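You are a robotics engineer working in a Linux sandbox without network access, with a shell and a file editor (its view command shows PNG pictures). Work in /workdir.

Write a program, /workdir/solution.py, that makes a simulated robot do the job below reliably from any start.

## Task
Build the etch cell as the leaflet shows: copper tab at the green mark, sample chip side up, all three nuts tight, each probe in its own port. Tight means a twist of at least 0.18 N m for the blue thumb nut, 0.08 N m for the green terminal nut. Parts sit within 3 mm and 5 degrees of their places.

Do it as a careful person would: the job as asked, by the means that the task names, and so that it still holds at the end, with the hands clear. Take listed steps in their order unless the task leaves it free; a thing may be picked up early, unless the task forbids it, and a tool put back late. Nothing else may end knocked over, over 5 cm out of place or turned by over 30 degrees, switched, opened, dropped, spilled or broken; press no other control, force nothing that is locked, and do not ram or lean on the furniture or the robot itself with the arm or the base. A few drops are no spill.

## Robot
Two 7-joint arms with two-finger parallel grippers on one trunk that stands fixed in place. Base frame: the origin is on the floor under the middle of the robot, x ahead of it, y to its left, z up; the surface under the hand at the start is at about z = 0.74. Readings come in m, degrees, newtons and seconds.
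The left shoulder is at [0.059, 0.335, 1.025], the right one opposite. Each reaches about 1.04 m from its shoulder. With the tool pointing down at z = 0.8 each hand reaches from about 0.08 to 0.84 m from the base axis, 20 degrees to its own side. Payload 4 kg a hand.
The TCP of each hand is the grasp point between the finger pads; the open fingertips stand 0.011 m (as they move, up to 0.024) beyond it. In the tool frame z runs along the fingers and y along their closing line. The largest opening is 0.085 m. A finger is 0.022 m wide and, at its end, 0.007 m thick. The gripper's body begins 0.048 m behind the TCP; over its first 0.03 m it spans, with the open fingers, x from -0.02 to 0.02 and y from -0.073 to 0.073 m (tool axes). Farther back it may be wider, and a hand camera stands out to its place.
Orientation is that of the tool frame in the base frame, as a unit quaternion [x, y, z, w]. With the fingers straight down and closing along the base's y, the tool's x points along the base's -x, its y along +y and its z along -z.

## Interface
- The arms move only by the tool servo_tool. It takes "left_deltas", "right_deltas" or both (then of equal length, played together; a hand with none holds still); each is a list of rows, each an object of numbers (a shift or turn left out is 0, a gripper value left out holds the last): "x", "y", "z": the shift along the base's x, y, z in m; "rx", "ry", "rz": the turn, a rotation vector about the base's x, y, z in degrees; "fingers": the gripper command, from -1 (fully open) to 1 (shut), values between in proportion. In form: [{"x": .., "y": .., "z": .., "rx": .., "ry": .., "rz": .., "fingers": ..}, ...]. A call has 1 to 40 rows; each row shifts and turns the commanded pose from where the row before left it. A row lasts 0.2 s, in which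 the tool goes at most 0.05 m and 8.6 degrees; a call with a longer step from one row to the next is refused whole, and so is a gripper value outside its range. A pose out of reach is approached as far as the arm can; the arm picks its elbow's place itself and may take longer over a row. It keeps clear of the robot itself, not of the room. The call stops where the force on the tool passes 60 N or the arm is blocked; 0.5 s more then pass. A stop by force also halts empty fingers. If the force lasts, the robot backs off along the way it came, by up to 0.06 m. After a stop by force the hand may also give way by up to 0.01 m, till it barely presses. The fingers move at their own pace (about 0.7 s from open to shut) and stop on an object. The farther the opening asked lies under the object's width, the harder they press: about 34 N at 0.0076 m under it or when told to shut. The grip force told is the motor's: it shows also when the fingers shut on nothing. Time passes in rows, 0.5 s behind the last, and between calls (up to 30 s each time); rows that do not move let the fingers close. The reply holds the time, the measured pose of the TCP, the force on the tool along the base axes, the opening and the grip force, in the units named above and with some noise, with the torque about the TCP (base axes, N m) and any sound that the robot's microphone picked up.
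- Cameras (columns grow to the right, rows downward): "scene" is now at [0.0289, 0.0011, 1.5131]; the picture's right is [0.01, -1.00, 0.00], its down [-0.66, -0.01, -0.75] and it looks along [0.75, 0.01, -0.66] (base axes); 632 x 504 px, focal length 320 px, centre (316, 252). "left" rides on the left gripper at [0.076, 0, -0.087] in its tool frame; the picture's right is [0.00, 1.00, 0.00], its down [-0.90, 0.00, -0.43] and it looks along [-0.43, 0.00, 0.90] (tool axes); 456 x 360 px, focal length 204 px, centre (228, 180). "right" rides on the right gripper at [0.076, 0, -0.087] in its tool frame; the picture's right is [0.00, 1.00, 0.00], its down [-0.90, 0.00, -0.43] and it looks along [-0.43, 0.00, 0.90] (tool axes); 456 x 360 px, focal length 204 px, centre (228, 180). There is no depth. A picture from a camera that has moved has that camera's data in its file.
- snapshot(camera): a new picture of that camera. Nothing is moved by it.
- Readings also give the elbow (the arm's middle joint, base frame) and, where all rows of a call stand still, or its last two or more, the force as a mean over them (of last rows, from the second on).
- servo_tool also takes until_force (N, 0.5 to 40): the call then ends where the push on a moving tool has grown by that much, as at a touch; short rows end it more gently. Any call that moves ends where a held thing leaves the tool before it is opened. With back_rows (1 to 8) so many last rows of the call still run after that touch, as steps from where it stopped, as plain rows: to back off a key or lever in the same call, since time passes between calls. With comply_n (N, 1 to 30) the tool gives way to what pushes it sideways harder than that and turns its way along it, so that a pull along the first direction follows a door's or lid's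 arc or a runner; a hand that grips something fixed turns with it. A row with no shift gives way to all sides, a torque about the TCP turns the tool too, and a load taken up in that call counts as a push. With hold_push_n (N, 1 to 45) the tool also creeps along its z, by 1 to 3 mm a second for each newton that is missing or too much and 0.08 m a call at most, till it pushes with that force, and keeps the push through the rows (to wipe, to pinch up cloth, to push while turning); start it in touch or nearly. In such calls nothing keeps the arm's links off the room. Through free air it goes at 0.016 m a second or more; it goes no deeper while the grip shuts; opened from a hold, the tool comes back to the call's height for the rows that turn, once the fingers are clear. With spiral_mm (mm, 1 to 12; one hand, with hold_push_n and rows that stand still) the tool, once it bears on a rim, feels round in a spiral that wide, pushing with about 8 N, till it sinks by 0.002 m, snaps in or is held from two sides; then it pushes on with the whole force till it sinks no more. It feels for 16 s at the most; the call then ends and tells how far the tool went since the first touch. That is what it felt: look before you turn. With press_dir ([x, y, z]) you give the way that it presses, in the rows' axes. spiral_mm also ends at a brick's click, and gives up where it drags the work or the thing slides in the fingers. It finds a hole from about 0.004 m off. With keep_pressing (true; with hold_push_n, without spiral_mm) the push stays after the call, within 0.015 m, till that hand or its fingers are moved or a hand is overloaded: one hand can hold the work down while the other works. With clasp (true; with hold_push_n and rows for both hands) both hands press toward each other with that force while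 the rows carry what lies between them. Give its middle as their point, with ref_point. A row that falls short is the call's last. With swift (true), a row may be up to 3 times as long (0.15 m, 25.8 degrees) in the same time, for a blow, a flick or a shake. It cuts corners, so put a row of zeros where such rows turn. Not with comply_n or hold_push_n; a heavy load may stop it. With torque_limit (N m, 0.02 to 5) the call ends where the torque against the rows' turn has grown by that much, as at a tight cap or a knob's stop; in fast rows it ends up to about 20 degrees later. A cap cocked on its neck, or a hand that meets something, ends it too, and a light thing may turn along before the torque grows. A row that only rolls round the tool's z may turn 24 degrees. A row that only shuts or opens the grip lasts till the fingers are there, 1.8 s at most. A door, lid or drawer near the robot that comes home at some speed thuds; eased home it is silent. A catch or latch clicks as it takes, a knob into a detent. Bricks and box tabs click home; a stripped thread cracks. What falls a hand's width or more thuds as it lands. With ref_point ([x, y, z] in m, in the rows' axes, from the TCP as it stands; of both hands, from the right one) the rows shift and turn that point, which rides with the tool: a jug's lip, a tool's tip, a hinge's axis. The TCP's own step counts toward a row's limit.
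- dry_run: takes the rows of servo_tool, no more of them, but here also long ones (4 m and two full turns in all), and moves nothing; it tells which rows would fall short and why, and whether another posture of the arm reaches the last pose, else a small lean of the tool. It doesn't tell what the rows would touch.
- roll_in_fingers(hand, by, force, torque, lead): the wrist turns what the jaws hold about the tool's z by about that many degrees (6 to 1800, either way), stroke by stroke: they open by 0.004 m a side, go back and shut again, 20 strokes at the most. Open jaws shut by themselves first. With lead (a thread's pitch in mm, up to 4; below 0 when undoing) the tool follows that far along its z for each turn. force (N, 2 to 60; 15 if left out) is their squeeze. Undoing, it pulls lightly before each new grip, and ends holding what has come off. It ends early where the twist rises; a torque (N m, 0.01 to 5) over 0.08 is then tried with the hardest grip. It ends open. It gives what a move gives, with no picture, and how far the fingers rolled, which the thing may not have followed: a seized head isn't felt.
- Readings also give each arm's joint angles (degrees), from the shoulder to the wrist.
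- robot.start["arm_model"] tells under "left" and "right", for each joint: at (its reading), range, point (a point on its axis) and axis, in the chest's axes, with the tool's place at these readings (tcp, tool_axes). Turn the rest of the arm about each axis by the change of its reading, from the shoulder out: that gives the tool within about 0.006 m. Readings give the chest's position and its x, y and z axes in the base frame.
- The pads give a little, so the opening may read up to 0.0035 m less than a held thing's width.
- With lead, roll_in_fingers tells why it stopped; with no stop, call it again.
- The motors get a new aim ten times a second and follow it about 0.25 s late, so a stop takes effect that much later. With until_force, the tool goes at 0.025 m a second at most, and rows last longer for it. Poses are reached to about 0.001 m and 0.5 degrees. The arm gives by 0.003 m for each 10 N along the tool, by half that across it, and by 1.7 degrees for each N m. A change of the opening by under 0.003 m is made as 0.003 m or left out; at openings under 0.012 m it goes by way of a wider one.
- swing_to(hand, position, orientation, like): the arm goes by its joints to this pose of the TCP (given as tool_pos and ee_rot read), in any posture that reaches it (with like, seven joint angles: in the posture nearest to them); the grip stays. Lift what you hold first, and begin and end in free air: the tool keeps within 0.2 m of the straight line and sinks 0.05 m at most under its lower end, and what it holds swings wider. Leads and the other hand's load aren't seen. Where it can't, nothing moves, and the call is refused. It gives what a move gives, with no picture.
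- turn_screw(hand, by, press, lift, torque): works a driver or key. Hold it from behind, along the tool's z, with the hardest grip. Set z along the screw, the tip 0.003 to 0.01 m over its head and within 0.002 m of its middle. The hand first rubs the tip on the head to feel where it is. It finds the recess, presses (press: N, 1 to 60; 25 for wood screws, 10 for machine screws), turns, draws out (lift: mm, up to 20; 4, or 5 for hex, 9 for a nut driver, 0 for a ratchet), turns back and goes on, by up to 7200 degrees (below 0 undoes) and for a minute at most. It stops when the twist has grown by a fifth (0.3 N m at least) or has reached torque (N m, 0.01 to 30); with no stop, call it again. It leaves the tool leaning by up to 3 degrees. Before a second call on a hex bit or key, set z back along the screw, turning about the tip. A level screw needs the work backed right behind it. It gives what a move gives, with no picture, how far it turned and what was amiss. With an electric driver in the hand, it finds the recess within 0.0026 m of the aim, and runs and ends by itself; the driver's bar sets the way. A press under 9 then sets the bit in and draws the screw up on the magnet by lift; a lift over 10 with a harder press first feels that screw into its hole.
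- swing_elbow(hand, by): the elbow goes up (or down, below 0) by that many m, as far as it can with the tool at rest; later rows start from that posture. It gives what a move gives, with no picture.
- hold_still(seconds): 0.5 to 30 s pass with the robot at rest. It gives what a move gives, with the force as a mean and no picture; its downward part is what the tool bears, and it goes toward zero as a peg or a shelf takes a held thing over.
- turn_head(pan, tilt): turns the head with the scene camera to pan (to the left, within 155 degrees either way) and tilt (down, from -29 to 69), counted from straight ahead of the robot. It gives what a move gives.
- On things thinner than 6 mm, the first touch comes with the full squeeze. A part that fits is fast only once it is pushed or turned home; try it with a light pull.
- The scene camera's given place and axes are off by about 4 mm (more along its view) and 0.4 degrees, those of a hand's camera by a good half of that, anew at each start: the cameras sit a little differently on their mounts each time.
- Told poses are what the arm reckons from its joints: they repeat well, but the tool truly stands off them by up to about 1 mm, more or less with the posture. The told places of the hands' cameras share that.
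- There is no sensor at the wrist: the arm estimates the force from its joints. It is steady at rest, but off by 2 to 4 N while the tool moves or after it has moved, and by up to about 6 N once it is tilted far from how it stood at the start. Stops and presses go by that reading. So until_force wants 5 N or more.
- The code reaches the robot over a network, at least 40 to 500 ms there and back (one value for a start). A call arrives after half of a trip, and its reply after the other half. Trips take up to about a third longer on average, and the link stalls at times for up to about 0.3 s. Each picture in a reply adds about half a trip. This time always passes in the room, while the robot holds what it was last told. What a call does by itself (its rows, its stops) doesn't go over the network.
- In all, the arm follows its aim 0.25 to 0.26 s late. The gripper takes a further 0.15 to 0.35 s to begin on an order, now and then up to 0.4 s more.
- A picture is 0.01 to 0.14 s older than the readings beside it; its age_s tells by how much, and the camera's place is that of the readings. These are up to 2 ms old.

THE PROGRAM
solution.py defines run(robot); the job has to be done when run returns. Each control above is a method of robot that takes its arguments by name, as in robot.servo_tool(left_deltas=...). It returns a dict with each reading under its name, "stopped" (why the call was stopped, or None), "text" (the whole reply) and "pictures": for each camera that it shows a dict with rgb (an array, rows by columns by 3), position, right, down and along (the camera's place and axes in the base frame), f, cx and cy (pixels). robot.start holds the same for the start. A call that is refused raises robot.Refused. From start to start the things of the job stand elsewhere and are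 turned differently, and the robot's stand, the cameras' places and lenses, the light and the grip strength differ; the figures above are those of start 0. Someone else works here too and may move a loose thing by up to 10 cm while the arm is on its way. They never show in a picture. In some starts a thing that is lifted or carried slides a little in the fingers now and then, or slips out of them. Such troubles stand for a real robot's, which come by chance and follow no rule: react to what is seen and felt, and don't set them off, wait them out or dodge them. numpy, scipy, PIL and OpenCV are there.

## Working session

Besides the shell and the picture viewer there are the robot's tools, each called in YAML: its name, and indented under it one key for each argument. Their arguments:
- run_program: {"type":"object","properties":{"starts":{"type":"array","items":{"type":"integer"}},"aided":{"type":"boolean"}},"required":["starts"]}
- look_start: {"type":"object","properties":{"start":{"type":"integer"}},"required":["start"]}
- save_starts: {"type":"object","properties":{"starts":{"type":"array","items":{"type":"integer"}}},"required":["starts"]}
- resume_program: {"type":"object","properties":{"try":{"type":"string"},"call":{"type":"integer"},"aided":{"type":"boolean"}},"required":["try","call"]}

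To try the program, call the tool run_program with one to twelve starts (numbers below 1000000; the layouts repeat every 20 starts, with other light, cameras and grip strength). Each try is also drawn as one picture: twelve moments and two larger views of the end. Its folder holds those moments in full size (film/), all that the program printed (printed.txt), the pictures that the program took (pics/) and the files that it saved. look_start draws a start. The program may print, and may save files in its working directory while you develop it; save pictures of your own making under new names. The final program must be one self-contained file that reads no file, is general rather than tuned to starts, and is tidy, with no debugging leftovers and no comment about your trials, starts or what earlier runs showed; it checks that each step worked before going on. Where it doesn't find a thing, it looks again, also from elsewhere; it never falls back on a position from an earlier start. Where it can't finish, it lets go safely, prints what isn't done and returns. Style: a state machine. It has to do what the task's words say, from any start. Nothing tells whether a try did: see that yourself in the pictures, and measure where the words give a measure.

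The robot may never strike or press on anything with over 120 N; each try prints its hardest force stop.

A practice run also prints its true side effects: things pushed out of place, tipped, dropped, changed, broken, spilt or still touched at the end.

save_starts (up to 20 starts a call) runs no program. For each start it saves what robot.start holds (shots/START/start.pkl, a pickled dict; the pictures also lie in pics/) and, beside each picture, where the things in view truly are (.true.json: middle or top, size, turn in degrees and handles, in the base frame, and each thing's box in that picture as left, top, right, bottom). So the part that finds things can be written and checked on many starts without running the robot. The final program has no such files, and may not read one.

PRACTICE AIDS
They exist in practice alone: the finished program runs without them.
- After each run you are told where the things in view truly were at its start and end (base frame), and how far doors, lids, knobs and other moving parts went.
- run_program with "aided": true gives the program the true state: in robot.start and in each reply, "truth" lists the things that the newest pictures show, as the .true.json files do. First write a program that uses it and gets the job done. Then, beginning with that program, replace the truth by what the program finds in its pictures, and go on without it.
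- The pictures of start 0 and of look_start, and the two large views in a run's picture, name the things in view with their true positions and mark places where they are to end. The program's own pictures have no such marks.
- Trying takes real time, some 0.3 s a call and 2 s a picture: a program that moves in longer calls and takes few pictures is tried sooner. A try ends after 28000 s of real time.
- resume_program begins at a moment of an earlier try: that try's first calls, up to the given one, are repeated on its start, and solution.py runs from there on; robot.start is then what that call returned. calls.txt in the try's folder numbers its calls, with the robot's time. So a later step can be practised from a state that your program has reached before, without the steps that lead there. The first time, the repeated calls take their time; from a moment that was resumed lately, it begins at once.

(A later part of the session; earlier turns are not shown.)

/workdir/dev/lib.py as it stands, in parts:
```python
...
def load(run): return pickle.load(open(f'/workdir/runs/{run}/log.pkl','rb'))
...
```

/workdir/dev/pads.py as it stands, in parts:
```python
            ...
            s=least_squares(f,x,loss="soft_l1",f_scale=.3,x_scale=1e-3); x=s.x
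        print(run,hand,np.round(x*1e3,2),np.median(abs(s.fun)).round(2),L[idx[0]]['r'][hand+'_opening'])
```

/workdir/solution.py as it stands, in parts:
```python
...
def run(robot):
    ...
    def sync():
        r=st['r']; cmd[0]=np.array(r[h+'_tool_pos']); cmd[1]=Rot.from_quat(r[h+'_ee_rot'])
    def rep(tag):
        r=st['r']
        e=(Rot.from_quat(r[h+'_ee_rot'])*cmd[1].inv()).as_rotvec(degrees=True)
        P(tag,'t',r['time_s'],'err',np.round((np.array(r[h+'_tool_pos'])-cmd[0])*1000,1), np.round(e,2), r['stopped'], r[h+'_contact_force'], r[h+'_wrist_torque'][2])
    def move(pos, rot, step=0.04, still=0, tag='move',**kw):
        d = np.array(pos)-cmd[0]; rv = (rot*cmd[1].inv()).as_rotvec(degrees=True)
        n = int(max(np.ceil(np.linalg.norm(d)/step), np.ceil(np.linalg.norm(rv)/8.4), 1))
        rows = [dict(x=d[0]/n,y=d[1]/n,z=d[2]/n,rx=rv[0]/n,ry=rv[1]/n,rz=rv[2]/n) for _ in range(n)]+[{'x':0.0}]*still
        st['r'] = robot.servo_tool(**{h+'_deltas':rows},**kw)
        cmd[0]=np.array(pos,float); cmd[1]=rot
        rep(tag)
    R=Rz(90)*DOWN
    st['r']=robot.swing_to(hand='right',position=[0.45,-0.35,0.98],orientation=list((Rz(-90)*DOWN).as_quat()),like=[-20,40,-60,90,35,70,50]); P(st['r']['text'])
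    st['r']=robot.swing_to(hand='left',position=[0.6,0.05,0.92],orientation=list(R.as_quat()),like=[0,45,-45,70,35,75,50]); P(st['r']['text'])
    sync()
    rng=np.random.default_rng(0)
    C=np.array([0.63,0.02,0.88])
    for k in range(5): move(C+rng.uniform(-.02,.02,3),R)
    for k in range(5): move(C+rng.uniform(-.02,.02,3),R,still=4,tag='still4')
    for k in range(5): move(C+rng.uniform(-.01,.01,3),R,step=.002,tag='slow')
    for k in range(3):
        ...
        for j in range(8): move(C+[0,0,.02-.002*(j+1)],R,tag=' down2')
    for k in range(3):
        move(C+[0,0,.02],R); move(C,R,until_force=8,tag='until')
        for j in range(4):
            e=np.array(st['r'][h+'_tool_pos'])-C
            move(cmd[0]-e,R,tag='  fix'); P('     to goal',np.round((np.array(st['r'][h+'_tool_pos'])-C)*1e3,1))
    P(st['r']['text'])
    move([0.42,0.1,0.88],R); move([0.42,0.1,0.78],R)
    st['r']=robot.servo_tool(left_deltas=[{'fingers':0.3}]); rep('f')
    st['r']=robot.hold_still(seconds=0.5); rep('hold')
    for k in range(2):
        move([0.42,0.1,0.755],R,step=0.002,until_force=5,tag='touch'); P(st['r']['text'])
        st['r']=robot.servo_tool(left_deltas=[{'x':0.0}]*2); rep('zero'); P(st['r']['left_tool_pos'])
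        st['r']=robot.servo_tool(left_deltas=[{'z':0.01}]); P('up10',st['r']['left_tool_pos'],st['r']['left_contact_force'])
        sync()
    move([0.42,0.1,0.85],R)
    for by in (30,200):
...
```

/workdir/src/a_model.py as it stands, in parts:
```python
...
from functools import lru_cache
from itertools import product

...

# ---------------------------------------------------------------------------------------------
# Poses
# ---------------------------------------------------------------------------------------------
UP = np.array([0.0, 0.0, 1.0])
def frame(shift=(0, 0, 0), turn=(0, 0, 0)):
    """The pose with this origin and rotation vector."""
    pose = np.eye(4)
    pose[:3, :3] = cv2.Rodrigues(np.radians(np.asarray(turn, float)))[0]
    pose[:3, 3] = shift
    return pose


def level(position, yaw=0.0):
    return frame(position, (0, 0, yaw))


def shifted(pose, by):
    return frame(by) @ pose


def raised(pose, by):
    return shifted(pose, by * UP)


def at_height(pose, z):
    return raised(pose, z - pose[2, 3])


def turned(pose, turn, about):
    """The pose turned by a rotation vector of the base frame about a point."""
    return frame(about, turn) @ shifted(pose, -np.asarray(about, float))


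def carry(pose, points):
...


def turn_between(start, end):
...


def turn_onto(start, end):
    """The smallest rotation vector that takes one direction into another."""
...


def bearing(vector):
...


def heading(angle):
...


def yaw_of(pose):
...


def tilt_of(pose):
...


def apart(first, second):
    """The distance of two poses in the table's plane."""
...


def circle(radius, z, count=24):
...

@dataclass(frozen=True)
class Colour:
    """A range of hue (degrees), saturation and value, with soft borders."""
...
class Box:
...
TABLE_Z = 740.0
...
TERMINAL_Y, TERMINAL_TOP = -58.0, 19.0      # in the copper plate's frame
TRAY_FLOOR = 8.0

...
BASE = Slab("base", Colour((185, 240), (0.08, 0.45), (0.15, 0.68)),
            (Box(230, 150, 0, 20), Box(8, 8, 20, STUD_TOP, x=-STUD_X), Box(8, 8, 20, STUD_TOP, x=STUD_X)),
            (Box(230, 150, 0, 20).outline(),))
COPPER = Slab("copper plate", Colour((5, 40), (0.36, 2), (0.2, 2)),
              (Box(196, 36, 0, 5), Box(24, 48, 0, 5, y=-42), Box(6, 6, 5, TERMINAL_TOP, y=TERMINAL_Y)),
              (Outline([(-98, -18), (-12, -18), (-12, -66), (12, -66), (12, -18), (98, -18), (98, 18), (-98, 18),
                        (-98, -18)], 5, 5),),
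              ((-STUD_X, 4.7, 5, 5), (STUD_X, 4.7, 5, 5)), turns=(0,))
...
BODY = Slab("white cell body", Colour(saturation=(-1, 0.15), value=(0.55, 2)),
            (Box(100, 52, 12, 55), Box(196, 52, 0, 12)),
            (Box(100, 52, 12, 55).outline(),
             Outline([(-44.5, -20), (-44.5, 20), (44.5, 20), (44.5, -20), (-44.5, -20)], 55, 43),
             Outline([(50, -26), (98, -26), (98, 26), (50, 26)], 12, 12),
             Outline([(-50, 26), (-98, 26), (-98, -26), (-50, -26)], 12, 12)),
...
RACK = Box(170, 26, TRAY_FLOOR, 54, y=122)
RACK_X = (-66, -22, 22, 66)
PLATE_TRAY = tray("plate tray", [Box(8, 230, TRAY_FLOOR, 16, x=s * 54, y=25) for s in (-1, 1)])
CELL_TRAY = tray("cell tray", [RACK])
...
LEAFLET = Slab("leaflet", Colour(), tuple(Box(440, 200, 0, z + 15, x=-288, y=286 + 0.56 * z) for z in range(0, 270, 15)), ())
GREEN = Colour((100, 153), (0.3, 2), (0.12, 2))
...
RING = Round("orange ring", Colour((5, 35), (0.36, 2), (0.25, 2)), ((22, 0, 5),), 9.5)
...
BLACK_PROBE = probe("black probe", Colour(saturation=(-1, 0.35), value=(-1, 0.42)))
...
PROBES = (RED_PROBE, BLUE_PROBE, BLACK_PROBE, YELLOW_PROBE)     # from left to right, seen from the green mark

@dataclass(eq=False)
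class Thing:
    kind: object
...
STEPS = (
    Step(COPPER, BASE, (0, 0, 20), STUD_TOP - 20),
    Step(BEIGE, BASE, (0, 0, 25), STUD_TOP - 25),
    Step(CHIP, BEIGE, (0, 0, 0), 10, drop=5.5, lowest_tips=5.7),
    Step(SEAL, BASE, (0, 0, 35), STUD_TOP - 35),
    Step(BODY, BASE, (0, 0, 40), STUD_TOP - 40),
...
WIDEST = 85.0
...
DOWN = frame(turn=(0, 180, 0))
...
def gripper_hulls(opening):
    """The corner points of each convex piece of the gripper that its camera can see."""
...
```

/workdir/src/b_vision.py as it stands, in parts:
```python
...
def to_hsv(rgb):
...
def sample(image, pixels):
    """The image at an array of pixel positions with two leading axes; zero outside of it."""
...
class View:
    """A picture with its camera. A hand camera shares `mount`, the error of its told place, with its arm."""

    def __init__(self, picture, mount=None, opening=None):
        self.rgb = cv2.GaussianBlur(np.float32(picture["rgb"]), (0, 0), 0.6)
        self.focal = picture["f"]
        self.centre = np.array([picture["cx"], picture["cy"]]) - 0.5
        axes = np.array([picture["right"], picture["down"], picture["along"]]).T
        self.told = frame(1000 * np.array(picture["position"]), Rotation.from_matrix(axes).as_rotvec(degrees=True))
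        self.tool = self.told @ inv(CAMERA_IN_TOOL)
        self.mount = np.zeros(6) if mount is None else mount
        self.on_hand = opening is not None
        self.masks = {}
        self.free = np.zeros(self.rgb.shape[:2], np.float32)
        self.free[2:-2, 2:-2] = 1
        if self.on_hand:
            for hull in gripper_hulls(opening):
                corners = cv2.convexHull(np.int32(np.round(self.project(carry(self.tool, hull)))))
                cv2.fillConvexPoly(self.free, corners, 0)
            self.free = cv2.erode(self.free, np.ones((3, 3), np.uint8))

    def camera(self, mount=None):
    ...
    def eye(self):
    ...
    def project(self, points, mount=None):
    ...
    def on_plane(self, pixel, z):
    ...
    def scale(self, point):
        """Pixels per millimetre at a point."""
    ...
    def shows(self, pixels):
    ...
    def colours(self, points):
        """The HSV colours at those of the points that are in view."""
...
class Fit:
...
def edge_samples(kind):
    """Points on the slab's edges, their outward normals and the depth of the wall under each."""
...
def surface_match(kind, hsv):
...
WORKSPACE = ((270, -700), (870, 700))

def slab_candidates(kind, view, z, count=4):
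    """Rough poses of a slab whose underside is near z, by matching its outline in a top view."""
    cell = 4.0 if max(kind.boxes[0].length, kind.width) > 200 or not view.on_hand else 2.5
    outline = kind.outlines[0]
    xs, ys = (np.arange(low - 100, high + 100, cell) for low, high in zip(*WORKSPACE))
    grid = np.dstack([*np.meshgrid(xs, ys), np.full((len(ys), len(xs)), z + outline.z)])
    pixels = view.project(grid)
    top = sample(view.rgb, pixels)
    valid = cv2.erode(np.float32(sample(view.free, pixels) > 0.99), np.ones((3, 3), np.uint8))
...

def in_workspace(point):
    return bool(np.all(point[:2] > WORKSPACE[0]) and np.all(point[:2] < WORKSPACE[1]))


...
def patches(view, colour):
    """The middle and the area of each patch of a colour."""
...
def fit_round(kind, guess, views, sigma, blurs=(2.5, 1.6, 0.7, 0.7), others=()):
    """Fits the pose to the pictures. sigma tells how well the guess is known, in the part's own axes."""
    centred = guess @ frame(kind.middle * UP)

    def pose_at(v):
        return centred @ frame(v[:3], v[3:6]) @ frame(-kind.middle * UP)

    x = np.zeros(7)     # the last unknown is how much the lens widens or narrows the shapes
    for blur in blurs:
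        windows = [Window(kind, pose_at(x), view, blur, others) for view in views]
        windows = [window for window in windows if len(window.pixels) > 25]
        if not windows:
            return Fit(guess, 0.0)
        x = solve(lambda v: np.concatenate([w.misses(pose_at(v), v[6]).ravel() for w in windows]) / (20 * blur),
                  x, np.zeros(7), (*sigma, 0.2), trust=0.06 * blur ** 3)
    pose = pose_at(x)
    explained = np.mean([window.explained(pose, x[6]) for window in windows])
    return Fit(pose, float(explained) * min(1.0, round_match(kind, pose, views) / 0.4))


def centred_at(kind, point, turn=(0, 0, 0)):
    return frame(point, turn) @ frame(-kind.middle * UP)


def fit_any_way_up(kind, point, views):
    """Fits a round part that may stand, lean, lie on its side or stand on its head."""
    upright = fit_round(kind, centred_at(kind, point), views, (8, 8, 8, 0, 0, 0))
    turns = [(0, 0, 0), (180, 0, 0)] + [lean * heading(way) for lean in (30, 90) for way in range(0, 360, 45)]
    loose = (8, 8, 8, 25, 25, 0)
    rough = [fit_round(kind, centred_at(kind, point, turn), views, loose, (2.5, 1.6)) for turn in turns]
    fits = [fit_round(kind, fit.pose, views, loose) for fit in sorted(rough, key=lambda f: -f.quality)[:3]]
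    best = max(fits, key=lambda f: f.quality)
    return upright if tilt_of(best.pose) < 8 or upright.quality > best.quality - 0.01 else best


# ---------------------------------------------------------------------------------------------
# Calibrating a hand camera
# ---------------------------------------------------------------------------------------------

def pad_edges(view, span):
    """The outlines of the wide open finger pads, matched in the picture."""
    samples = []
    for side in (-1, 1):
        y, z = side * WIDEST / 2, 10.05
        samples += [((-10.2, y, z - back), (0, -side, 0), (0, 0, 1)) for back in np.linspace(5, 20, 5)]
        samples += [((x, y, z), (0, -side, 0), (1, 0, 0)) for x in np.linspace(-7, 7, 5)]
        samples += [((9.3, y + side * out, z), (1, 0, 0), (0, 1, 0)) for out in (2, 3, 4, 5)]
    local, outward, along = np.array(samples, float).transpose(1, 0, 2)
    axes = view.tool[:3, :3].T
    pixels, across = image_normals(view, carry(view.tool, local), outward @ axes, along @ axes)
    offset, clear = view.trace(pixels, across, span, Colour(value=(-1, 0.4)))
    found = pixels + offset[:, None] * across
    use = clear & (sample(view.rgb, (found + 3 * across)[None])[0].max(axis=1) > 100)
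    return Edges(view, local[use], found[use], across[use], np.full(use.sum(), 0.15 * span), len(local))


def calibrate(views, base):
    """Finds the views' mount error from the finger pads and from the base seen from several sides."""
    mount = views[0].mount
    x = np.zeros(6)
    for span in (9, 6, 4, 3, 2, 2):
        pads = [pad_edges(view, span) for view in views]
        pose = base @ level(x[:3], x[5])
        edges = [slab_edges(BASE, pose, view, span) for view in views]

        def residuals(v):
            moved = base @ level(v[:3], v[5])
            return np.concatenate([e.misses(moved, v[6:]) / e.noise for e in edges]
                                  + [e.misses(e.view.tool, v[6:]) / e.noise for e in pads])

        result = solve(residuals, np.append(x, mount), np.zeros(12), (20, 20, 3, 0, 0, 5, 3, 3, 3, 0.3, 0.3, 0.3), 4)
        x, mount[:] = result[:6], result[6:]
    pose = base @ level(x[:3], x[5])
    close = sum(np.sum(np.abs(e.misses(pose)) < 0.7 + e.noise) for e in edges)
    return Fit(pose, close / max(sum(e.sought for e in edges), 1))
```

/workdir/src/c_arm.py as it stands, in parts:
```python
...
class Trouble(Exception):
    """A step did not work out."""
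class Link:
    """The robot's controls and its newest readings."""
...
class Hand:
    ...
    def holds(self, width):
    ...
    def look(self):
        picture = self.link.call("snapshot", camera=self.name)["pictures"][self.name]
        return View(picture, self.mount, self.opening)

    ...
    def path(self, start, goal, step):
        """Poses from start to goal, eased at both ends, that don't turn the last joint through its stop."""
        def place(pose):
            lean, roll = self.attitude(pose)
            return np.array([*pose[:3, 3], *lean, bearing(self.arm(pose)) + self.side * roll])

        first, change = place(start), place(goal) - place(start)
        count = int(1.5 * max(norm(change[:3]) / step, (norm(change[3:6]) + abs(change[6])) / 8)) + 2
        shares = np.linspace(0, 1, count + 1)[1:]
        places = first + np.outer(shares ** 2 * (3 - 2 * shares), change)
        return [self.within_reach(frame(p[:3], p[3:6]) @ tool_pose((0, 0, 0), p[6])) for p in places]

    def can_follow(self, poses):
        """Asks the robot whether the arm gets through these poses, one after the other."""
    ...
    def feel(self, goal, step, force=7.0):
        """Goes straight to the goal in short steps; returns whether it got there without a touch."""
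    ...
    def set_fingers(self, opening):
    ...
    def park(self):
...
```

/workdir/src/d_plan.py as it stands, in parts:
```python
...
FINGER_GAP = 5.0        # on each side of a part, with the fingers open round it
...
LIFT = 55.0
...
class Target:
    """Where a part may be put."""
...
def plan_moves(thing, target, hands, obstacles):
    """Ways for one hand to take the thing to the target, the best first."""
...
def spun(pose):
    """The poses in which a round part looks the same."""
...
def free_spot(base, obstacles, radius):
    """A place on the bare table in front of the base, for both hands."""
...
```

```bash
cd /workdir; python3 - <<'E'
p='src/b_vision.py'; s=open(p).read()
a=s.index('def slab_candidates'); b=s.index('def in_workspace')
s=s[:a]+'''def top_view(kind, views, z, xs, ys):
    """The views blended on a level plane: where they show it, the slab's colour there and the edges' tensor."""
    grid = np.dstack([*np.meshgrid(xs, ys), np.full((len(ys), len(xs)), z)])
    total, weights = 0.0, 0.0
    for view in views:
        pixels = view.project(grid)
        top = sample(view.rgb, pixels)
        weight = cv2.erode(np.float32(sample(view.free, pixels) > 0.99), np.ones((3, 3), np.uint8))
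        weight *= np.float32((view.eye[2] - z) / norm(grid - view.eye, axis=2)) ** 10
        along_x, along_y = (cv2.Sobel(top, cv2.CV_32F, *order, scale=0.2) for order in ((1, 0), (0, 1)))
        tensor = [np.sum(a * b, axis=2) for a, b in ((along_x, along_x), (along_x, along_y), (along_y, along_y))]
        total = total + weight * np.float32([surface_match(kind, to_hsv(top)), *tensor])
        weights = weights + weight
    return np.float32(weights > 0), *(total / np.maximum(weights, 1e-12))


def slab_candidates(kind, views, z, count=4):
    """Rough poses of a slab whose underside is near z, by matching its outline in a top view."""
    cell = 4.0
    outline = kind.outlines[0]
    xs, ys = (np.arange(low - 60, high + 60, cell) for low, high in zip(*WORKSPACE))
    valid, match, xx, xy, yy = top_view(kind, views, z + outline.z, xs, ys)
    local, normals, _ = edge_samples(kind)
    on_outline = (local[:, 2] == outline.z) & (np.abs(normals).max(axis=1) == 1)
    local, normals = local[on_outline], normals[on_outline]
    inside = local - (3 if kind is BODY else 8) * normals
    half = int(np.abs(local[:, :2]).max() * 1.45 / cell) + 2

    def mean_over(image, points, yaw):
        kernel = np.zeros((2 * half + 1,) * 2, np.float32)
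        cells = np.int32(np.round(carry(level((0, 0, 0), yaw), points)[:, :2] / cell)) + half
        np.add.at(kernel, (cells[:, 1], cells[:, 0]), 1 / len(points))
        seen, total = (cv2.filter2D(a, -1, kernel, borderType=cv2.BORDER_CONSTANT) for a in (valid, image * valid))
        return (total / np.maximum(seen, 0.6)).clip(0)

    best, best_yaw = np.zeros(valid.shape), np.zeros(valid.shape)
    for yaw in np.arange(0, 360 // len(kind.turns), 4):
        score = mean_over(match, inside, yaw)
        for axis, power in ((0, 0.4), (1, 0.8)):
            c, s, _ = heading(yaw + 90 * axis)
            across = (c * c * xx + 2 * c * s * xy + s * s * yy).clip(0)
            edge = np.float32(np.clip((np.sqrt(across) - np.sqrt((xx + yy - across).clip(0))) / 18, 0, 1))
            score = score * mean_over(edge, local[np.abs(normals[:, axis]) == 1], yaw) ** power
        best_yaw[score > best] = yaw
        best = np.maximum(best, score)
    poses = []
    while len(poses) < count and best.max() > 0.15:
        row, column = np.unravel_index(best.argmax(), best.shape)
        poses.append(level((xs[column], ys[row], z), best_yaw[row, column]))
        cv2.circle(best, (int(column), int(row)), int(kind.width / 2 / cell), 0, -1)
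    return poses


'''+s[b:]
s=s.replace('''    def __init__(self, picture, mount=None, opening=None):''','''    def __init__(self, picture, mount, opening):''')
s=s.replace('''"""A picture with its camera. A hand camera shares `mount`, the error of its told place, with its arm."""''','''"""A hand camera's picture. It shares `mount`, the error of the camera's told place, with its hand."""''')
s=s.replace('''        self.mount = np.zeros(6) if mount is None else mount
        self.on_hand = opening is not None
''','''        self.mount = mount
''')
s=s.replace('''        if self.on_hand:
            for hull in gripper_hulls(opening):
                corners = cv2.convexHull(np.int32(np.round(self.project(carry(self.tool, hull)))))
                cv2.fillConvexPoly(self.free, corners, 0)
            self.free = cv2.erode(self.free, np.ones((3, 3), np.uint8))
''','''        for hull in gripper_hulls(opening):
            corners = cv2.convexHull(np.int32(np.round(self.project(carry(self.tool, hull)))))
            cv2.fillConvexPoly(self.free, corners, 0)
        self.free = cv2.erode(self.free, np.ones((3, 3), np.uint8))
''')
a=s.index('def centred_at'); b=s.index('# ---------------------------------------------------------------------------------------------\n# Calibrating')
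s=s[:a]+'''def centred_at(kind, point, turn=(0, 0, 0)):
    return frame(point, turn) @ frame(-kind.middle * UP)


def fit_any_way_up(kind, point, views, others=()):
    """Fits a round part that may stand, lean, lie on its side or stand on its head."""
    loose = (8, 8, 8, 25, 25, 0)
    upright = fit_round(kind, centred_at(kind, point), views, (8, 8, 8, 0, 0, 0), others=others)
    point = carry(upright.pose, kind.middle * UP) if upright.quality > 0.5 else point
    turns = [(0, 0, 0), (180, 0, 0)] + [25 * heading(way) for way in range(0, 360, 90)]
    turns += [90 * heading(way) for way in range(0, 360, 30)]
    rough = [fit_round(kind, centred_at(kind, point, turn), views, loose, (2.5, 1.6), others) for turn in turns]
    fits = [fit_round(kind, fit.pose, views, loose, others=others) for fit in sorted(rough, key=lambda f: -f.quality)[:4]]
    best = max(fits, key=lambda f: f.quality)
    if tilt_of(best.pose) < 8 or upright.quality > best.quality - 0.012:
        return upright
    if kind is RING and tilt_of(best.pose) > 90:
        return Fit(best.pose @ frame(kind.height * UP, (180, 0, 0)), best.quality)
    return best


def round_candidates(kind, views, z):
    """Points near height z where the views show a patch of the part's colour and size, the surest first."""
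    sightings = []
    for view in views:
        for pixel, area in patches(view, kind.colour):
            point = view.on_plane(pixel, z)
            size = area / (kind.width * max(kind.width, kind.high - kind.low) * view.scale(point) ** 2)
            if in_workspace(point) and 0.2 < size < 2.2:
                sightings.append(point)
    points = []
    while sightings:
        group = max(([p for p in sightings if norm(p - seed) < 13] for seed in sightings), key=len)
        points.append(np.mean(group, axis=0))
        sightings = [p for p in sightings if norm(p - points[-1]) > 14]
    return points


def nearest_views(views, point, count=3):
    """Those of the views that show the point and its surroundings from nearest by."""
    showing = [view for view in views if view.shows(view.project(point + circle(12, 0, 8))).all()]
    return sorted(showing, key=lambda view: norm(view.eye - point))[:count]


'''+s[b:]
open(p,'w').write(s)
E
cat > src/e_world.py <<'E'


# ---------------------------------------------------------------------------------------------
# What is where
# ---------------------------------------------------------------------------------------------

GOOD_SLAB, GOOD_ROUND = 0.72, 0.8       # the quality from which a fit is believed


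def believed(kind, fit):
    return fit.quality > (0.35 if kind is BLACK_PROBE else 0.65 if kind in PROBES else
                          GOOD_ROUND if isinstance(kind, Round) else GOOD_SLAB)


class World:
    def __init__(self):
        self.base, self.plate_tray, self.cell_tray = Thing(BASE), Thing(PLATE_TRAY), Thing(CELL_TRAY)
        self.parts = [Thing(step.kind) for step in STEPS]

    def things(self, but=None):
        """All things whose places are known."""
        things = [self.base, self.plate_tray, self.cell_tray, Thing(LEAFLET, self.cell_tray.pose), *self.parts]
        return [thing for thing in things if thing.pose is not None and thing is not but]

    def screens(self, but=None):
        """The things that can hide others."""
        return [thing for thing in self.things(but) if thing.kind is not LEAFLET]

    def top(self, but=None):
        return max((carry(thing.pose, thing.kind.hull())[:, 2].max() for thing in self.screens(but)), default=TABLE_Z)

    def host(self, step):
        return next(thing for thing in (self.base, *self.parts) if thing.kind is step.host)

    def seat(self, step):
        return self.host(step).pose @ frame(step.seat)

    def move_base(self, pose):
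        for thing in self.parts:
            if thing.seated:
                thing.pose = pose @ inv(self.base.pose) @ thing.pose
        self.base.pose = pose

    # Searching pictures

    def find_base(self, views):
        """Finds the base anywhere, and tells its ends apart by the green mark."""
        fits = [fit_slab(BASE, pose, views, (10, 10, 3, 0, 0, 5)) for pose in slab_candidates(BASE, views, TABLE_Z)]
        mark = np.array(list(product(np.linspace(-15, 15, 7), (-72, -70), (20,))))
        for fit in sorted(fits, key=lambda f: -f.quality):
            for pose in (fit.pose, fit.pose @ level((0, 0, 0), 180)):
                green = np.concatenate([GREEN.match(view.colours(carry(pose, mark))) for view in views])
                if fit.quality > 0.55 and green.sum() > max(5, 0.3 * len(green)):
                    self.move_base(pose)
                    return True
        return False

    def find_trays(self, views):
        """Finds the trays on either side of the base; their fittings stand at the far end."""
        for pose in slab_candidates(CELL_TRAY, views, TABLE_Z):
            tray = self.plate_tray if pose[1, 3] > self.base.pose[1, 3] else self.cell_tray
            fit = fit_slab(tray.kind, pose if pose[0, 1] > 0 else pose @ level((0, 0, 0), 180), views, (10, 10, 0, 0, 0, 5))
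            if tray.pose is None and fit.quality > 0.5:
                tray.pose = fit.pose

    def slots(self):
        if self.cell_tray.pose is None:
            return []
        return [self.cell_tray.pose @ frame((x, RACK.y, RACK.top - 44)) for x in RACK_X]

    def find(self, thing, views):
        """Looks for a loose part anywhere in the pictures."""
        kind, thing.pose = thing.kind, None
        if isinstance(kind, Slab):
            guesses = slab_candidates(kind, views, TABLE_Z + 12)
            fits = [self.fit(thing, guess, views) for guess in guesses]
            fits = sorted(fits, key=lambda f: -f.quality)
        else:
            in_rack = [self.fit(thing, slot, views) for slot in self.slots()
                       if kind in PROBES and not self.taken(kind, carry(slot, kind.middle * UP))]
            points = (point for z in (755, 790) for point in round_candidates(kind, views, z) if not self.taken(kind, point))
            fits = chain(sorted(in_rack, key=lambda f: -f.quality),
                         (self.fit(thing, centred_at(kind, point), views) for point in points))
        for fit in fits:
            if believed(kind, fit) and in_workspace(fit.pose[:3, 3]) and not self.taken(kind, middle_of(kind, fit.pose)):
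                thing.pose = fit.pose
                return True
        return False

    def taken(self, kind, point):
        """Whether another part of its sort is known to be at this point."""
        return any(isinstance(other.kind, type(kind)) and norm(middle_of(other.kind, other.pose) - point) < 11
                   for other in self.parts if other.pose is not None)

    def fit(self, thing, guess, views):
        """Fits a loose part that is within a centimetre of the guess."""
        kind, others = thing.kind, self.screens(but=thing)
        if isinstance(kind, Slab):
            fit = fit_slab(kind, guess, views, (10, 10, 8, 4, 4, 5), others=[t for t in others if t.kind is BODY])
        else:
            point = middle_of(kind, guess)
            views = nearest_views(views, point)
            if not views:
                return Fit(guess, 0.0)
            if kind in PROBES and any(norm(carry(slot, kind.middle * UP) - point) < 8 for slot in self.slots()):
                return fit_round(kind, at_height(level(point), self.slots()[0][2, 3]), views, (3, 3, 0, 0, 0, 0), others=others)
            fit = fit_any_way_up(kind, point, views, others)
        return Fit(self.rested(kind, fit.pose), fit.quality)

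    @staticmethod
    def rested(kind, pose):
        """The pose, set level on the table, a tray's floor or its rails if it is all but there."""
        axis = pose[:3, 2]
        for way, slack in ((UP, 1.5), (-UP, 8), (heading(bearing(axis)), 8)):
            turn = turn_onto(axis, way)
            if norm(turn) < slack:
                pose = turned(pose, turn, middle_of(kind, pose))
                lowest = carry(pose, kind.hull())[:, 2].min()
                gap = min((TABLE_Z + floor - lowest for floor in (0, TRAY_FLOOR, RAIL_TOP)), key=abs)
                return raised(pose, gap) if abs(gap) < 3 else pose
        return pose

    # Following the cell

    def sight_cell(self, view, held=None):
        """Measures the base anew, with what is on it; returns whether it was seen."""
        others = self.screens(but=self.base) + ([held] if held else [])
        fit = fit_slab(BASE, self.base.pose, [view], (3, 3, 1.5, 0, 0, 1), others=others)
        if fit.quality > GOOD_SLAB:
            self.move_base(fit.pose)
        return fit.quality > GOOD_SLAB

    def sight_host(self, step, view, held):
        """Measures where the part that guides this step lies within its play."""
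        host = self.host(step)
        if host is not self.base:
            fit = fit_slab(host.kind, host.pose, [view], (0.4, 0.4, 0, 0, 0, 0.3), (3, 2, 2), self.screens(but=host) + [held])
            if fit.quality > GOOD_SLAB:
                host.pose = fit.pose


def middle_of(kind, pose):
    return carry(pose, (kind.middle if isinstance(kind, Round) else kind.height / 2) * UP)
E
cat > src/f_job.py <<'E'


# ---------------------------------------------------------------------------------------------
# The job
# ---------------------------------------------------------------------------------------------

class State(Enum):
    SURVEY = auto()
    NEXT_STEP = auto()
    LOCATE = auto()
    SEARCH = auto()
    PLAN = auto()
    PICK = auto()
    SET_DOWN = auto()
    ALIGN = auto()
    INSERT = auto()
    TIGHTEN = auto()
    CHECK = auto()
    RECOVER = auto()
    FINISH = auto()
    DONE = auto()


SURVEY_PLACES = ((540, 40), (640, 190), (540, 330), (640, 450))     # for the left hand; mirrored for the right
MOST_TROUBLES = 8       # in one step


class Job:
    def __init__(self, robot):
        self.link = Link(robot)
        self.hands = [Hand(self.link, name) for name in ("left", "right")]
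        self.hand = self.hands[0]
        self.world = World()
        self.state = State.SURVEY
        self.to_do = list(STEPS)
        self.thing = None       # the part of the current step
        self.views = []         # the current hand's newest pictures of it
        self.plan = None
        self.to_seat = False    # whether the plan takes the part to its seat, not just to a better place
        self.held = None        # the part's pose in the tool's frame
        self.troubles = self.moves = self.misses = 0

    def run(self):
        while self.state is not State.DONE:
            self.state = self.advance()

    def advance(self):
        try:
            return getattr(self, self.state.name.lower())()
        except Trouble as trouble:
            self.troubles += 1
            print(f"{self.step.kind.name}: {trouble}")
            if self.state is State.FINISH:
                return State.DONE
            return State.RECOVER if self.troubles < MOST_TROUBLES else State.FINISH

    @property
    def step(self):
        return self.to_do[0] if self.to_do else STEPS[-1]

    # Helpers

    def use(self, hand):
        """Makes this the working hand, with the other one out of its way."""
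        if hand is not self.hand:
            self.rise()
            self.views = []
        self.hand = hand
        for other in self.hands:
            if other is not hand:
                other.park()

    def clear_height(self):
        """The height of the TCP at which the hand, with what it holds, passes over everything."""
        hanging = 30.0 if self.held is None else max(30.0, norm(carry(self.held, self.thing.kind.hull())[:, 2:], axis=1).max())
        return self.world.top(but=self.thing if self.held is not None else None) + 15 + hanging

    def rise(self):
        if self.hand.pose[2, 3] < self.clear_height() - 3:
            self.hand.move(at_height(self.hand.pose, self.clear_height()))

    def travel(self, goal):
        self.hand.travel(goal, self.clear_height(), step=45.0 if self.held is None else 28.0)

    def look_from(self, pose):
        self.travel(pose)
        return self.hand.look()

    def sweep(self, hand):
        """Pictures of the hand's half of the table."""
        self.use(hand)
        hand.set_fingers(WIDEST)
        return [self.look_from(hand.upright(np.array((x, hand.side * y, 950.0)))) for x, y in SURVEY_PLACES]

    def carried(self, view):
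        """The held part where it was in this view."""
        return Thing(self.thing.kind, view.tool @ self.held)

    def measure_held(self, view):
        """Measures how the part sits in the fingers; returns how far its farthest point has slid."""
        kind, before = self.thing.kind, view.tool @ self.held
        if not self.hand.holds(kind.width):
            raise Trouble("it is no longer in the fingers")
        if isinstance(kind, Slab):
            fit = fit_slab(kind, before, [view], (4, 0.4, 3, 0.5, 4, 0.4))
        else:
            fit = fit_round(kind, before, [view], (3, 0.2, 0.5, 0.3, 3, 0))
        if not believed(kind, fit):
            raise Trouble("it does not sit in the fingers as it should")
        self.held = inv(view.tool) @ fit.pose
        return norm(carry(fit.pose, kind.hull()) - carry(before, kind.hull()), axis=1).max()

    def release(self):
        self.thing.pose = self.hand.pose @ self.held
        self.held = None
        self.hand.set_fingers(self.thing.kind.width + 2 * FINGER_GAP)
        self.hand.feel(raised(self.hand.pose, 12), 4)

    def over_seat(self, height):
        """The tool's pose that has the held part at this height over its seat."""
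        seat = self.world.seat(self.step)
        if isinstance(self.thing.kind, Round):
            goal = level(seat[:3, 3], yaw_of(self.plan.goal))
        else:
            goal = max((seat @ level((0, 0, 0), turn) for turn in self.thing.kind.turns),
                       key=lambda pose: pose[:3, 0] @ self.plan.goal[:3, 0])
        if self.step.twist:
            tool = goal @ self.plan.grip
            return shifted(tool, goal[:3, 3] + height * UP - (tool @ self.held)[:3, 3])
        return raised(goal, height) @ inv(self.held)

    def seat_target(self):
        step, kind, seat = self.step, self.thing.kind, raised(self.world.seat(self.step), self.step.drop)
        if isinstance(kind, Round):
            poses = spun(seat)
        else:
            poses = [max((seat @ level((0, 0, 0), turn) for turn in kind.turns),
                         key=lambda pose: pose[:3, 0] @ self.thing.pose[:3, 0])]
        return Target(poses, step.entry - step.drop, step.lowest_tips, along_axis=bool(step.twist))

    def spot_targets(self):
        """Ways to set the part down in front of the base, the most useful first."""
        kind = self.thing.kind
        spot = free_spot(self.world.base.pose, self.world.things(but=self.thing), 110 if isinstance(kind, Slab) else 60)
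        upright = level((*spot, TABLE_Z), yaw_of(self.world.base.pose))
        if isinstance(kind, Slab):
            return [Target([upright @ level((0, 0, 0), turn + side * off) for turn in kind.turns for side in (-1, 1)])
                    for off in (0, 45, 90)]
        lying = centred_at(kind, np.array((*spot, TABLE_Z + kind.width / 2)), (0, 90, 0))
        return [Target(spun(upright))] * (kind not in PROBES) + [Target([
            turned(lying, way * UP, middle_of(kind, lying)) @ level((0, 0, 0), over)
            for way in (60, 90, 120, 240, 270, 300) for over in (0, 180)])]

    # States

    def survey(self):
        """Finds the things of the job, and calibrates both cameras on the base."""
        world, views = self.world, []
        for hand in self.hands:
            hand.park()
        for hand in self.hands:
            views += self.sweep(hand)
            if not world.find_base(views):
                raise Trouble("the base was not seen")
            over_base = world.base.pose[:3, 3] + 160 * UP
            fit = calibrate([self.look_from(hand.upright(over_base, roll)) for roll in (30, 100, 170, 240)], world.base.pose)
            if fit.quality < 0.7:
                raise Trouble(f"the {hand.name} camera could not be calibrated")
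            world.move_base(fit.pose)
        world.find_trays(views)
        for thing in sorted(world.parts, key=lambda t: (isinstance(t.kind, Round), t.kind is BLACK_PROBE)):
            world.find(thing, views)
        return State.NEXT_STEP

    def next_step(self):
        if not self.to_do:
            return State.FINISH
        seat = self.world.seat(self.step)
        loose = [thing for thing in self.world.parts if thing.kind is self.step.kind and not thing.seated]
        self.thing = min(loose, key=lambda thing: np.inf if thing.pose is None else apart(thing.pose, seat))
        self.troubles = self.moves = 0
        self.plan = None
        return State.LOCATE

    def locate(self):
        """Looks at the part from two sides, close by."""
        thing = self.thing
        if thing.pose is None:
            return State.SEARCH
        point, seat = middle_of(thing.kind, thing.pose), self.world.seat(self.step)[:3, 3]
        self.use(self.plan.hand if self.plan else min(self.hands, key=lambda hand: (
            max(norm((point - hand.shoulder)[:2]), 690), norm(seat - hand.shoulder))))
        hand = self.hand
        hand.set_fingers(WIDEST)
        over = at_height(hand.upright(point), max(point[2] + (125 if isinstance(thing.kind, Slab) else 100), self.clear_height()))
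        self.views = [self.look_from(over @ frame((-15, aside, 0))) for aside in (-50, 50)]
        fit = self.world.fit(thing, thing.pose, self.views)
        if not believed(thing.kind, fit):
            print(f"{thing.kind.name}: it is not where it was")
            return State.SEARCH
        thing.pose = fit.pose
        return State.PLAN

    def search(self):
        """Looks for the part in the newest pictures, then all over the table."""
        self.plan = None
        self.moves += 1
        if self.moves > 10:
            raise Trouble("it keeps getting lost")
        if self.views and self.world.find(self.thing, self.views):
            return State.LOCATE
        views = []
        for hand in sorted(self.hands, key=lambda hand: hand is not self.hand):
            views += self.sweep(hand)
            if self.world.find(self.thing, views):
                return State.LOCATE
        raise Trouble("it is nowhere to be seen")

    def plan_move(self):
        """The best way to the part's seat or, failing that, to a better place to take it from."""
        thing, world = self.thing, self.world
        direct = [self.seat_target()] if tilt_of(thing.pose) < 8 or thing.kind in (*PROBES, COPPER) else []
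        for target in direct + self.spot_targets():
            for hand in sorted(self.hands, key=lambda hand: hand is not self.hand):
                for plan in islice(plan_moves(thing, target, [hand], world.things(but=thing)), 12):
                    take, leave = plan.start @ plan.grip, plan.goal @ plan.grip
                    if hand.can_follow([take, raised(take, LIFT), raised(leave, target.entry + 15), leave]):
                        return plan, target in direct
        raise Trouble("no way was found to take it")

    def plan_state(self):
        self.plan, self.to_seat = self.plan_move()
        self.thing.pose = self.plan.start
        return State.PICK if self.plan.hand is self.hand else State.LOCATE

    def pick(self):
        hand, thing, kind, grip = self.hand, self.thing, self.thing.kind, self.plan.grip
        hand.set_fingers(kind.width + 2 * FINGER_GAP)
        view = self.look_from(raised(thing.pose @ grip, 32))
        others = self.world.screens(but=thing)
        if isinstance(kind, Slab):
            fit = fit_slab(kind, thing.pose, [view], (3, 3, 0, 0, 0, 2))
        else:
            fit = fit_round(kind, thing.pose, [view], (3, 3, 0, 0, 0, 0), others=others)
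        if not believed(kind, fit) or apart(fit.pose, thing.pose) > 4:
            raise Trouble("it is no longer where it was seen")
        thing.pose = shifted(fit.pose, (thing.pose - fit.pose)[:3, 3] / 2)
        goal = thing.pose @ grip
        if not (hand.feel(raised(goal, 5), 4) and hand.feel(goal, 1.5)) and hand.pose[2, 3] > goal[2, 3] + 1.5:
            raise Trouble("the fingers met something on the way down")
        hand.set_fingers(0)
        if not hand.holds(kind.width):
            raise Trouble("the fingers did not get hold of it")
        # The fingers centre the part and turn it square to their pads.
        off = inv(goal) @ hand.pose
        self.held = inv(grip @ frame((off[0, 3], 0, off[2, 3]), (0, turn_between(np.eye(4), off)[1], 0)))
        hand.move(raised(hand.pose, LIFT), step=14)
        self.measure_held(hand.look())
        self.misses = 0
        return State.ALIGN if self.to_seat else State.SET_DOWN

    def set_down(self):
        hand = self.hand
        self.measure_held(self.look_from(raised(self.plan.goal, 25) @ inv(self.held)))
        hand.feel(raised(self.plan.goal, 4) @ inv(self.held), 4)
        hand.feel(self.plan.goal @ inv(self.held), 1)
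        self.release()
        self.plan = None
        self.moves += 1
        if self.moves > 10:
            raise Trouble("setting it down again and again does not help")
        return State.LOCATE

    def align(self):
        """Brings the part just over its guide, measuring both in the same pictures."""
        hand, world, step = self.hand, self.world, self.step
        goal = self.over_seat(step.entry + 8)
        view = self.look_from(at_height(goal, max(goal[2, 3], self.clear_height())))
        self.measure_held(view)
        if not world.sight_cell(view, self.carried(view)):
            raise Trouble("the base is not where it was")
        for height in (6, 4.5, 3, 1.5):
            if not hand.feel(self.over_seat(step.entry + height), 4):
                raise Trouble("it met something over its seat")
            view = hand.look()
            self.measure_held(view)
            world.sight_cell(view, self.carried(view))
            world.sight_host(step, view, self.carried(view))
            tips = carry(self.held, step.kind.hull())
            if norm((carry(view.tool, tips) - carry(self.over_seat(step.entry + height), tips))[:, :2], axis=1).max() < 0.8:
                break
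        return State.INSERT

    def insert(self):
        hand, step = self.hand, self.step
        if step.twist:
            hand.feel(self.over_seat(step.entry - 8), 1)
            return State.TIGHTEN
        height = max(step.entry - 7, step.drop)
        entered = hand.feel(self.over_seat(height), 1.2)
        slid = self.measure_held(hand.look())
        if not entered or slid > 2.5:
            return self.missed()
        if height > step.drop + 4:
            entered = hand.feel(self.over_seat(step.drop + 3), 3, force=9)
        if not (entered and hand.feel(self.over_seat(step.drop), 1)) and (hand.pose @ self.held)[2, 3] > self.world.seat(step)[2, 3] + step.drop + 2:
            return self.missed()
        self.release()
        return State.CHECK

    def missed(self):
        self.misses += 1
        print(f"{self.step.kind.name}: it did not go in")
        self.hand.feel(at_height(self.hand.pose, self.over_seat(self.step.entry + 10)[2, 3]), 3, force=25)
        if self.misses > 2:
            raise Trouble("it does not go in")
        return State.ALIGN

    def tighten(self):
        return State.DONE

    def check(self):
        """Looks whether the part is in its seat."""
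        hand, world, thing, kind = self.hand, self.world, self.thing, self.thing.kind
        hand.move(at_height(hand.pose, self.clear_height()))
        hand.set_fingers(WIDEST)
        view = hand.look()
        self.views = [view]
        world.sight_cell(view)
        seat = level(world.seat(self.step)[:3, 3], yaw_of(thing.pose))
        if isinstance(kind, Slab):
            fit = fit_slab(kind, seat, [view], (1, 1, 3, 1, 2, 1))
        else:
            fit = fit_round(kind, seat, [view], (0.5, 0.5, 3, 2, 2, 0), others=world.screens(but=thing))
        if not believed(kind, fit) or norm((fit.pose - seat)[:3, 3]) > 2.5 or tilt_of(fit.pose) > 4:
            raise Trouble("it is not in its seat")
        thing.pose, thing.seated = at_height(level(fit.pose[:3, 3], yaw_of(fit.pose)), seat[2, 3]), True
        print(f"{kind.name}: in place")
        self.to_do.pop(0)
        return State.NEXT_STEP

    def recover(self):
        return State.DONE

    def finish(self):
        return State.DONE


def run(robot):
    Job(robot).run()
E
python3 - <<'E'
p='/workdir/src/f_job.py'; s=open(p).read()
s=s.replace("    PLAN = auto()","    CHOOSE = auto()").replace("return State.PLAN","return State.CHOOSE").replace("def plan_state","def choose")
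open(p,'w').write(s)
p='/workdir/src/a_model.py'; s=open(p).read()
s=s.replace("from itertools import product","from itertools import chain, islice, product").replace("TRAY_FLOOR = 8.0","TRAY_FLOOR, RAIL_TOP = 8.0, 16.0").replace("Box(8, 230, TRAY_FLOOR, 16,","Box(8, 230, TRAY_FLOOR, RAIL_TOP,")
open(p,'w').write(s)
p='/workdir/src/d_plan.py'; s=open(p).read()
s=s.replace("@dataclass\nclass Target","@dataclass(eq=False)\nclass Target")
open(p,'w').write(s)
E
cat > dev/tail.py <<'E'


# ======================================= DEV ONLY ============================================
import os as _os, pickle as _pk, json as _js, time as _tm, traceback as _tb, sys as _sys, io as _io
_CFG = _js.load(open('/workdir/dev/cfg.json'))
_LOG = None
_N = [0]
def _P(*a):
    print(*a, file=_LOG, flush=True)
def _ps(T):
    return 'None' if T is None else '[%.1f %.1f %.1f y%.1f t%.1f]' % (*T[:3, 3], yaw_of(T), tilt_of(T))
def _d(a, b):
    d = inv(a) @ b
    return '(%.2f %.2f %.2f | %.1f %.1f %.1f)' % (*d[:3, 3], *turn_between(np.eye(4), d))
_print = print
def print(*a, **k):
    if 'file' in k: return _print(*a, **k)
    _P('PRINT', *a)
    if 'in place' not in str(a[0]): _print(*a)

_call = Link.call
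def _logged_call(self, control, **kw):
    t = _tm.time()
    try:
        r = _call(self, control, **kw)
    except Trouble as e:
        _P('  REFUSED', control, e); raise
    if control != 'dry_run' or _CFG.get('count_dry', True): _N[0] += 1
    h = kw.get('hand') or kw.get('camera') or ('left' if 'left_deltas' in kw else 'right')
    R = self.readings
    if control == 'snapshot':
        _P('  #%d snap %s open %.1f' % (_N[0], h, 1000 * R[h + '_opening']))
        r['pictures'][h]['n'] = _N[0]
    elif control == 'dry_run':
        _P('  #%d dry %s' % (_N[0], r['text'][:200]))
    else:
        rows = kw.get(h + '_deltas', [])
        extra = {k: v for k, v in kw.items() if 'deltas' not in k and k not in ('hand', 'position', 'orientation', 'like')}
        _P('  #%d t%.0f %s %s n%d %s pos %s F %s open %.1f gf %.0f j %s %s' % (_N[0], R['time_s'], control[:5], h[0], len(rows), extra or '', np.round(np.array(R[h + '_tool_pos']) * 1000, 1).tolist(), R[h + '_contact_force'], 1000 * R[h + '_opening'], R[h + '_grasp_force'], [int(v) for v in R[h + '_joint angles']], 'STOP ' + r['stopped'][:110] if r['stopped'] else ''))
        known = ('time_s', 'left', 'right', 'chest', 'head', 'stopped')
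        rest = [l for l in r['text'].split('\n') if not l.startswith(known)]
        if rest: _P('     ', ' | '.join(rest)[:400])
    return r
Link.call = _logged_call

_look = Hand.look
def _logged_look(self):
    v = _look(self); v.n = _N[0]; v.opening = self.opening
    _META[v.n] = (self.name, v.opening)
    return v
Hand.look = _logged_look
_META = {}; _FITS = []
_DEPTH = [0]
def _wrap_fit(f, name):
    def g(kind, guess, views, *a, **k):
        _DEPTH[0] += 1
        try: fit = f(kind, guess, views, *a, **k)
        finally: _DEPTH[0] -= 1
        if not _DEPTH[0]:
            ns = [v.n for v in views]
            G = guess if np.ndim(guess) == 2 else centred_at(kind, guess)
            _P('    %s %s %s q%.2f %s d%s' % (name, kind.name, ns, fit.quality, _ps(fit.pose), _d(G, fit.pose)))
            _FITS.append((name, kind.name, ns, G, fit.pose, fit.quality))
        return fit
    return g
fit_slab = _wrap_fit(fit_slab, 'slab'); fit_round = _wrap_fit(fit_round, 'round'); fit_any_way_up = _wrap_fit(fit_any_way_up, 'any')
_cal = calibrate
def calibrate(views, base):
    f = _cal(views, base); _P('    calibrate', np.round(views[0].mount, 2), _ps(f.pose), 'q%.2f' % f.quality); return f

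_KINDS = {k.name: k for k in [BASE, PLATE_TRAY, CELL_TRAY, LEAFLET] + [s.kind for s in STEPS]}
class _Pickler(_pk.Pickler):
    def persistent_id(self, o):
        if isinstance(o, (Slab, Round)): return ('kind', o.name)
        if isinstance(o, Step): return ('step', STEPS.index(o))
        if isinstance(o, State): return ('state', o.name)
        if isinstance(o, Link): return ('link',)
        if isinstance(o, type) and o in (Job, Hand, World, Thing, Plan, Target): return ('cls', o.__name__)
        if isinstance(o, View): return ('view', o.n, o.mount)
def _save(job, name):
    with open(name, 'wb') as f: _Pickler(f).dump(job)
def _view(folder, n, mount):
    from PIL import Image
    name, opening = _pk.load(open(folder + '/meta.pkl', 'rb'))['meta'][n]
    p = _js.load(open('%s/pics/%03d_%s.json' % (folder, n, name))); p['rgb'] = np.array(Image.open('%s/pics/%03d_%s.png' % (folder, n, name)).convert('RGB'))
    v = View(_picture(p), mount, opening); v.n = n
    return v
def _picture(p): return p
def _load(name, link):
    class U(_pk.Unpickler):
        def persistent_load(self, i):
            if i[0] == 'view':
                try: return _view(_os.path.dirname(name), i[1], i[2])
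                except Exception: return None
            return {'kind': lambda: _KINDS[i[1]], 'step': lambda: STEPS[i[1]], 'state': lambda: State[i[1]], 'link': lambda: link, 'cls': lambda: globals()[i[1]]}[i[0]]()
    job = U(open(name, 'rb')).load()
    job.views = [v for v in job.views if v is not None]
    return job

def run(robot):
    global _LOG
    _LOG = open('log.txt', 'w'); _os.makedirs('states', exist_ok=True)
    t0 = _tm.time()
    if _CFG.get('resume'):
        link = Link(robot); job = _load(_CFG['resume'], link)
        link.readings = {**_pk.load(open(_CFG['resume'] + '.r', 'rb')), **link.readings}
        _N[0] = int(_os.path.basename(_CFG['resume']).split('_')[0])
    else:
        job = Job(robot)
    if _CFG.get('patch'): exec(open(_CFG['patch']).read(), globals())
    try:
        while job.state is not State.DONE:
            name = 'states/%03d_%s' % (_N[0], job.state.name)
            _save(job, name); _pk.dump({k: v for k, v in job.link.readings.items() if k not in ('pictures', 'truth')}, open(name + '.r', 'wb'))
            _pk.dump(dict(meta=_META, fits=_FITS, mounts={h.name: h.mount for h in job.hands}), open('meta.pkl', 'wb'))
            _P('== %s %s call %d real %.0f' % (job.state.name, job.step.kind.name, _N[0], _tm.time() - t0))
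            if job.state is State.PICK:
                p = job.plan; _P('    plan', p.hand.name, 'seat' if job.to_seat else 'spot', 'grip', _d(np.eye(4) @ DOWN, p.grip), 'take', _ps(p.start @ p.grip @ DOWN), 'leave', _ps(p.goal @ p.grip @ DOWN))
            if job.state is State.NEXT_STEP and len(job.to_do) == len(STEPS):
                for t in job.world.things(): _P('    found', t.kind.name, _ps(t.pose))
                miss = [t.kind.name for t in job.world.parts if t.pose is None]
                if miss: _print('not found in survey', miss)
            if _CFG.get('stop') and job.state.name == _CFG['stop'][0] and len(STEPS) - len(job.to_do) >= _CFG['stop'][1]: break
            job.state = job.advance()
    except Exception:
        _P(_tb.format_exc()); _print(_tb.format_exc()[-700:])
    _pk.dump(dict(meta=_META, fits=_FITS, mounts={h.name: h.mount for h in job.hands}), open('meta.pkl', 'wb'))
    _print('steps done', len(STEPS) - len(job.to_do), 'calls', _N[0], 'real %.0f' % (_tm.time() - t0))
E
cat > dev/build.sh <<'E'
#!/bin/bash
# build.sh dev '{"stop":["NEXT_STEP",0]}' | build.sh final
cd /workdir
if [ "$1" = dev ]; then cat src/*.py dev/tail.py > solution.py; echo "${2:-{\}}" > dev/cfg.json; else cat src/*.py > solution.py; fi
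python3 -m py_compile solution.py && rm -rf __pycache__
E
chmod +x dev/build.sh; dev/build.sh dev '{"stop":["NEXT_STEP",1]}'; cat dev/cfg.json; cat runs/003_start0/pics/003_left.json; cat runs/003_start0/calls.txt | head -5
```

```text
{"stop":["NEXT_STEP",1]}
{"position": [0.5447, -0.0009, 0.9682], "right": [0.0031, 1.0, -0.0038], "down": [0.253, 0.003, 0.9675], "along": [0.9675, -0.004, -0.253], "f": 204.3, "cx": 228.0, "cy": 180.0, "age_s": 0.127}1 1.4 s servo_tool
2 3.8 s servo_tool
3 4.0 s snapshot
4 6.0 s servo_tool
5 6.2 s snapshot
```

run_program:
  starts: [0]

```text
start 0: the program ran to its end; ended at 147 s after 67 calls; force stops 0; side effects: none; picture: runs/006_start0/film.png
truly, at the start (base frame, m): etch cell base middle [0.64, -0.029, 0.779], turned -91.0 degrees; copper contact plate middle [0.571, 0.235, 0.765], turned -90.0 degrees; beige sample plate middle [0.672, 0.235, 0.761], turned -90.0 degrees; purple chip sample middle [0.525, 0.155, 0.753], turned -90.0 degrees; black seal plate middle [0.75, 0.235, 0.758], turned -90.0 degrees; white cell body middle [0.685, -0.295, 0.775], turned -90.0 degrees; orange spacer ring middle [0.597, -0.332, 0.75], turned -105.0 degrees; orange spacer ring middle [0.6, -0.379, 0.75], turned -90.0 degrees; grey cell lid middle [0.595, -0.233, 0.756], turned -90.0 degrees; red counter electrode middle [0.762, -0.317, 0.787], turned -90.0 degrees; blue reference electrode middle [0.762, -0.229, 0.787], turned -90.0 degrees; black heat probe middle [0.762, -0.361, 0.787], turned -90.0 degrees; yellow gas tube middle [0.762, -0.273, 0.787], turned -90.0 degrees; blue thumb nut middle [0.507, -0.273, 0.756], turned 14.0 degrees; blue thumb nut middle [0.535, -0.381, 0.756], turned 90.0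 degrees; green terminal nut middle [0.48, 0.326, 0.75], turned -164.0 degrees
truly, at the end (base frame, m): etch cell base middle [0.64, -0.029, 0.779], turned -91.0 degrees; copper contact plate middle [0.616, -0.03, 0.771], turned -91.0 degrees; beige sample plate middle [0.672, 0.235, 0.761], turned -90.0 degrees; purple chip sample middle [0.525, 0.155, 0.753], turned -90.0 degrees; black seal plate middle [0.75, 0.235, 0.758], turned -90.0 degrees; white cell body middle [0.685, -0.295, 0.775], turned -90.0 degrees; orange spacer ring middle [0.597, -0.332, 0.75], turned -105.0 degrees; orange spacer ring middle [0.6, -0.379, 0.75], turned -90.0 degrees; grey cell lid middle [0.595, -0.233, 0.756], turned -90.0 degrees; red counter electrode middle [0.762, -0.317, 0.787], turned -90.0 degrees; blue reference electrode middle [0.762, -0.229, 0.787], turned -90.0 degrees; black heat probe middle [0.762, -0.361, 0.787], turned -90.0 degrees; yellow gas tube middle [0.762, -0.273, 0.787], turned -90.0 degrees; blue thumb nut middle [0.507, -0.273, 0.756], turned 14.0 degrees; blue thumb nut middle [0.535, -0.381, 0.756], turned 90.0 degrees; green terminal nut middle [0.48, 0.326, 0.75], turned -164.0 degrees
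steps done 1 calls 67 real 170
```

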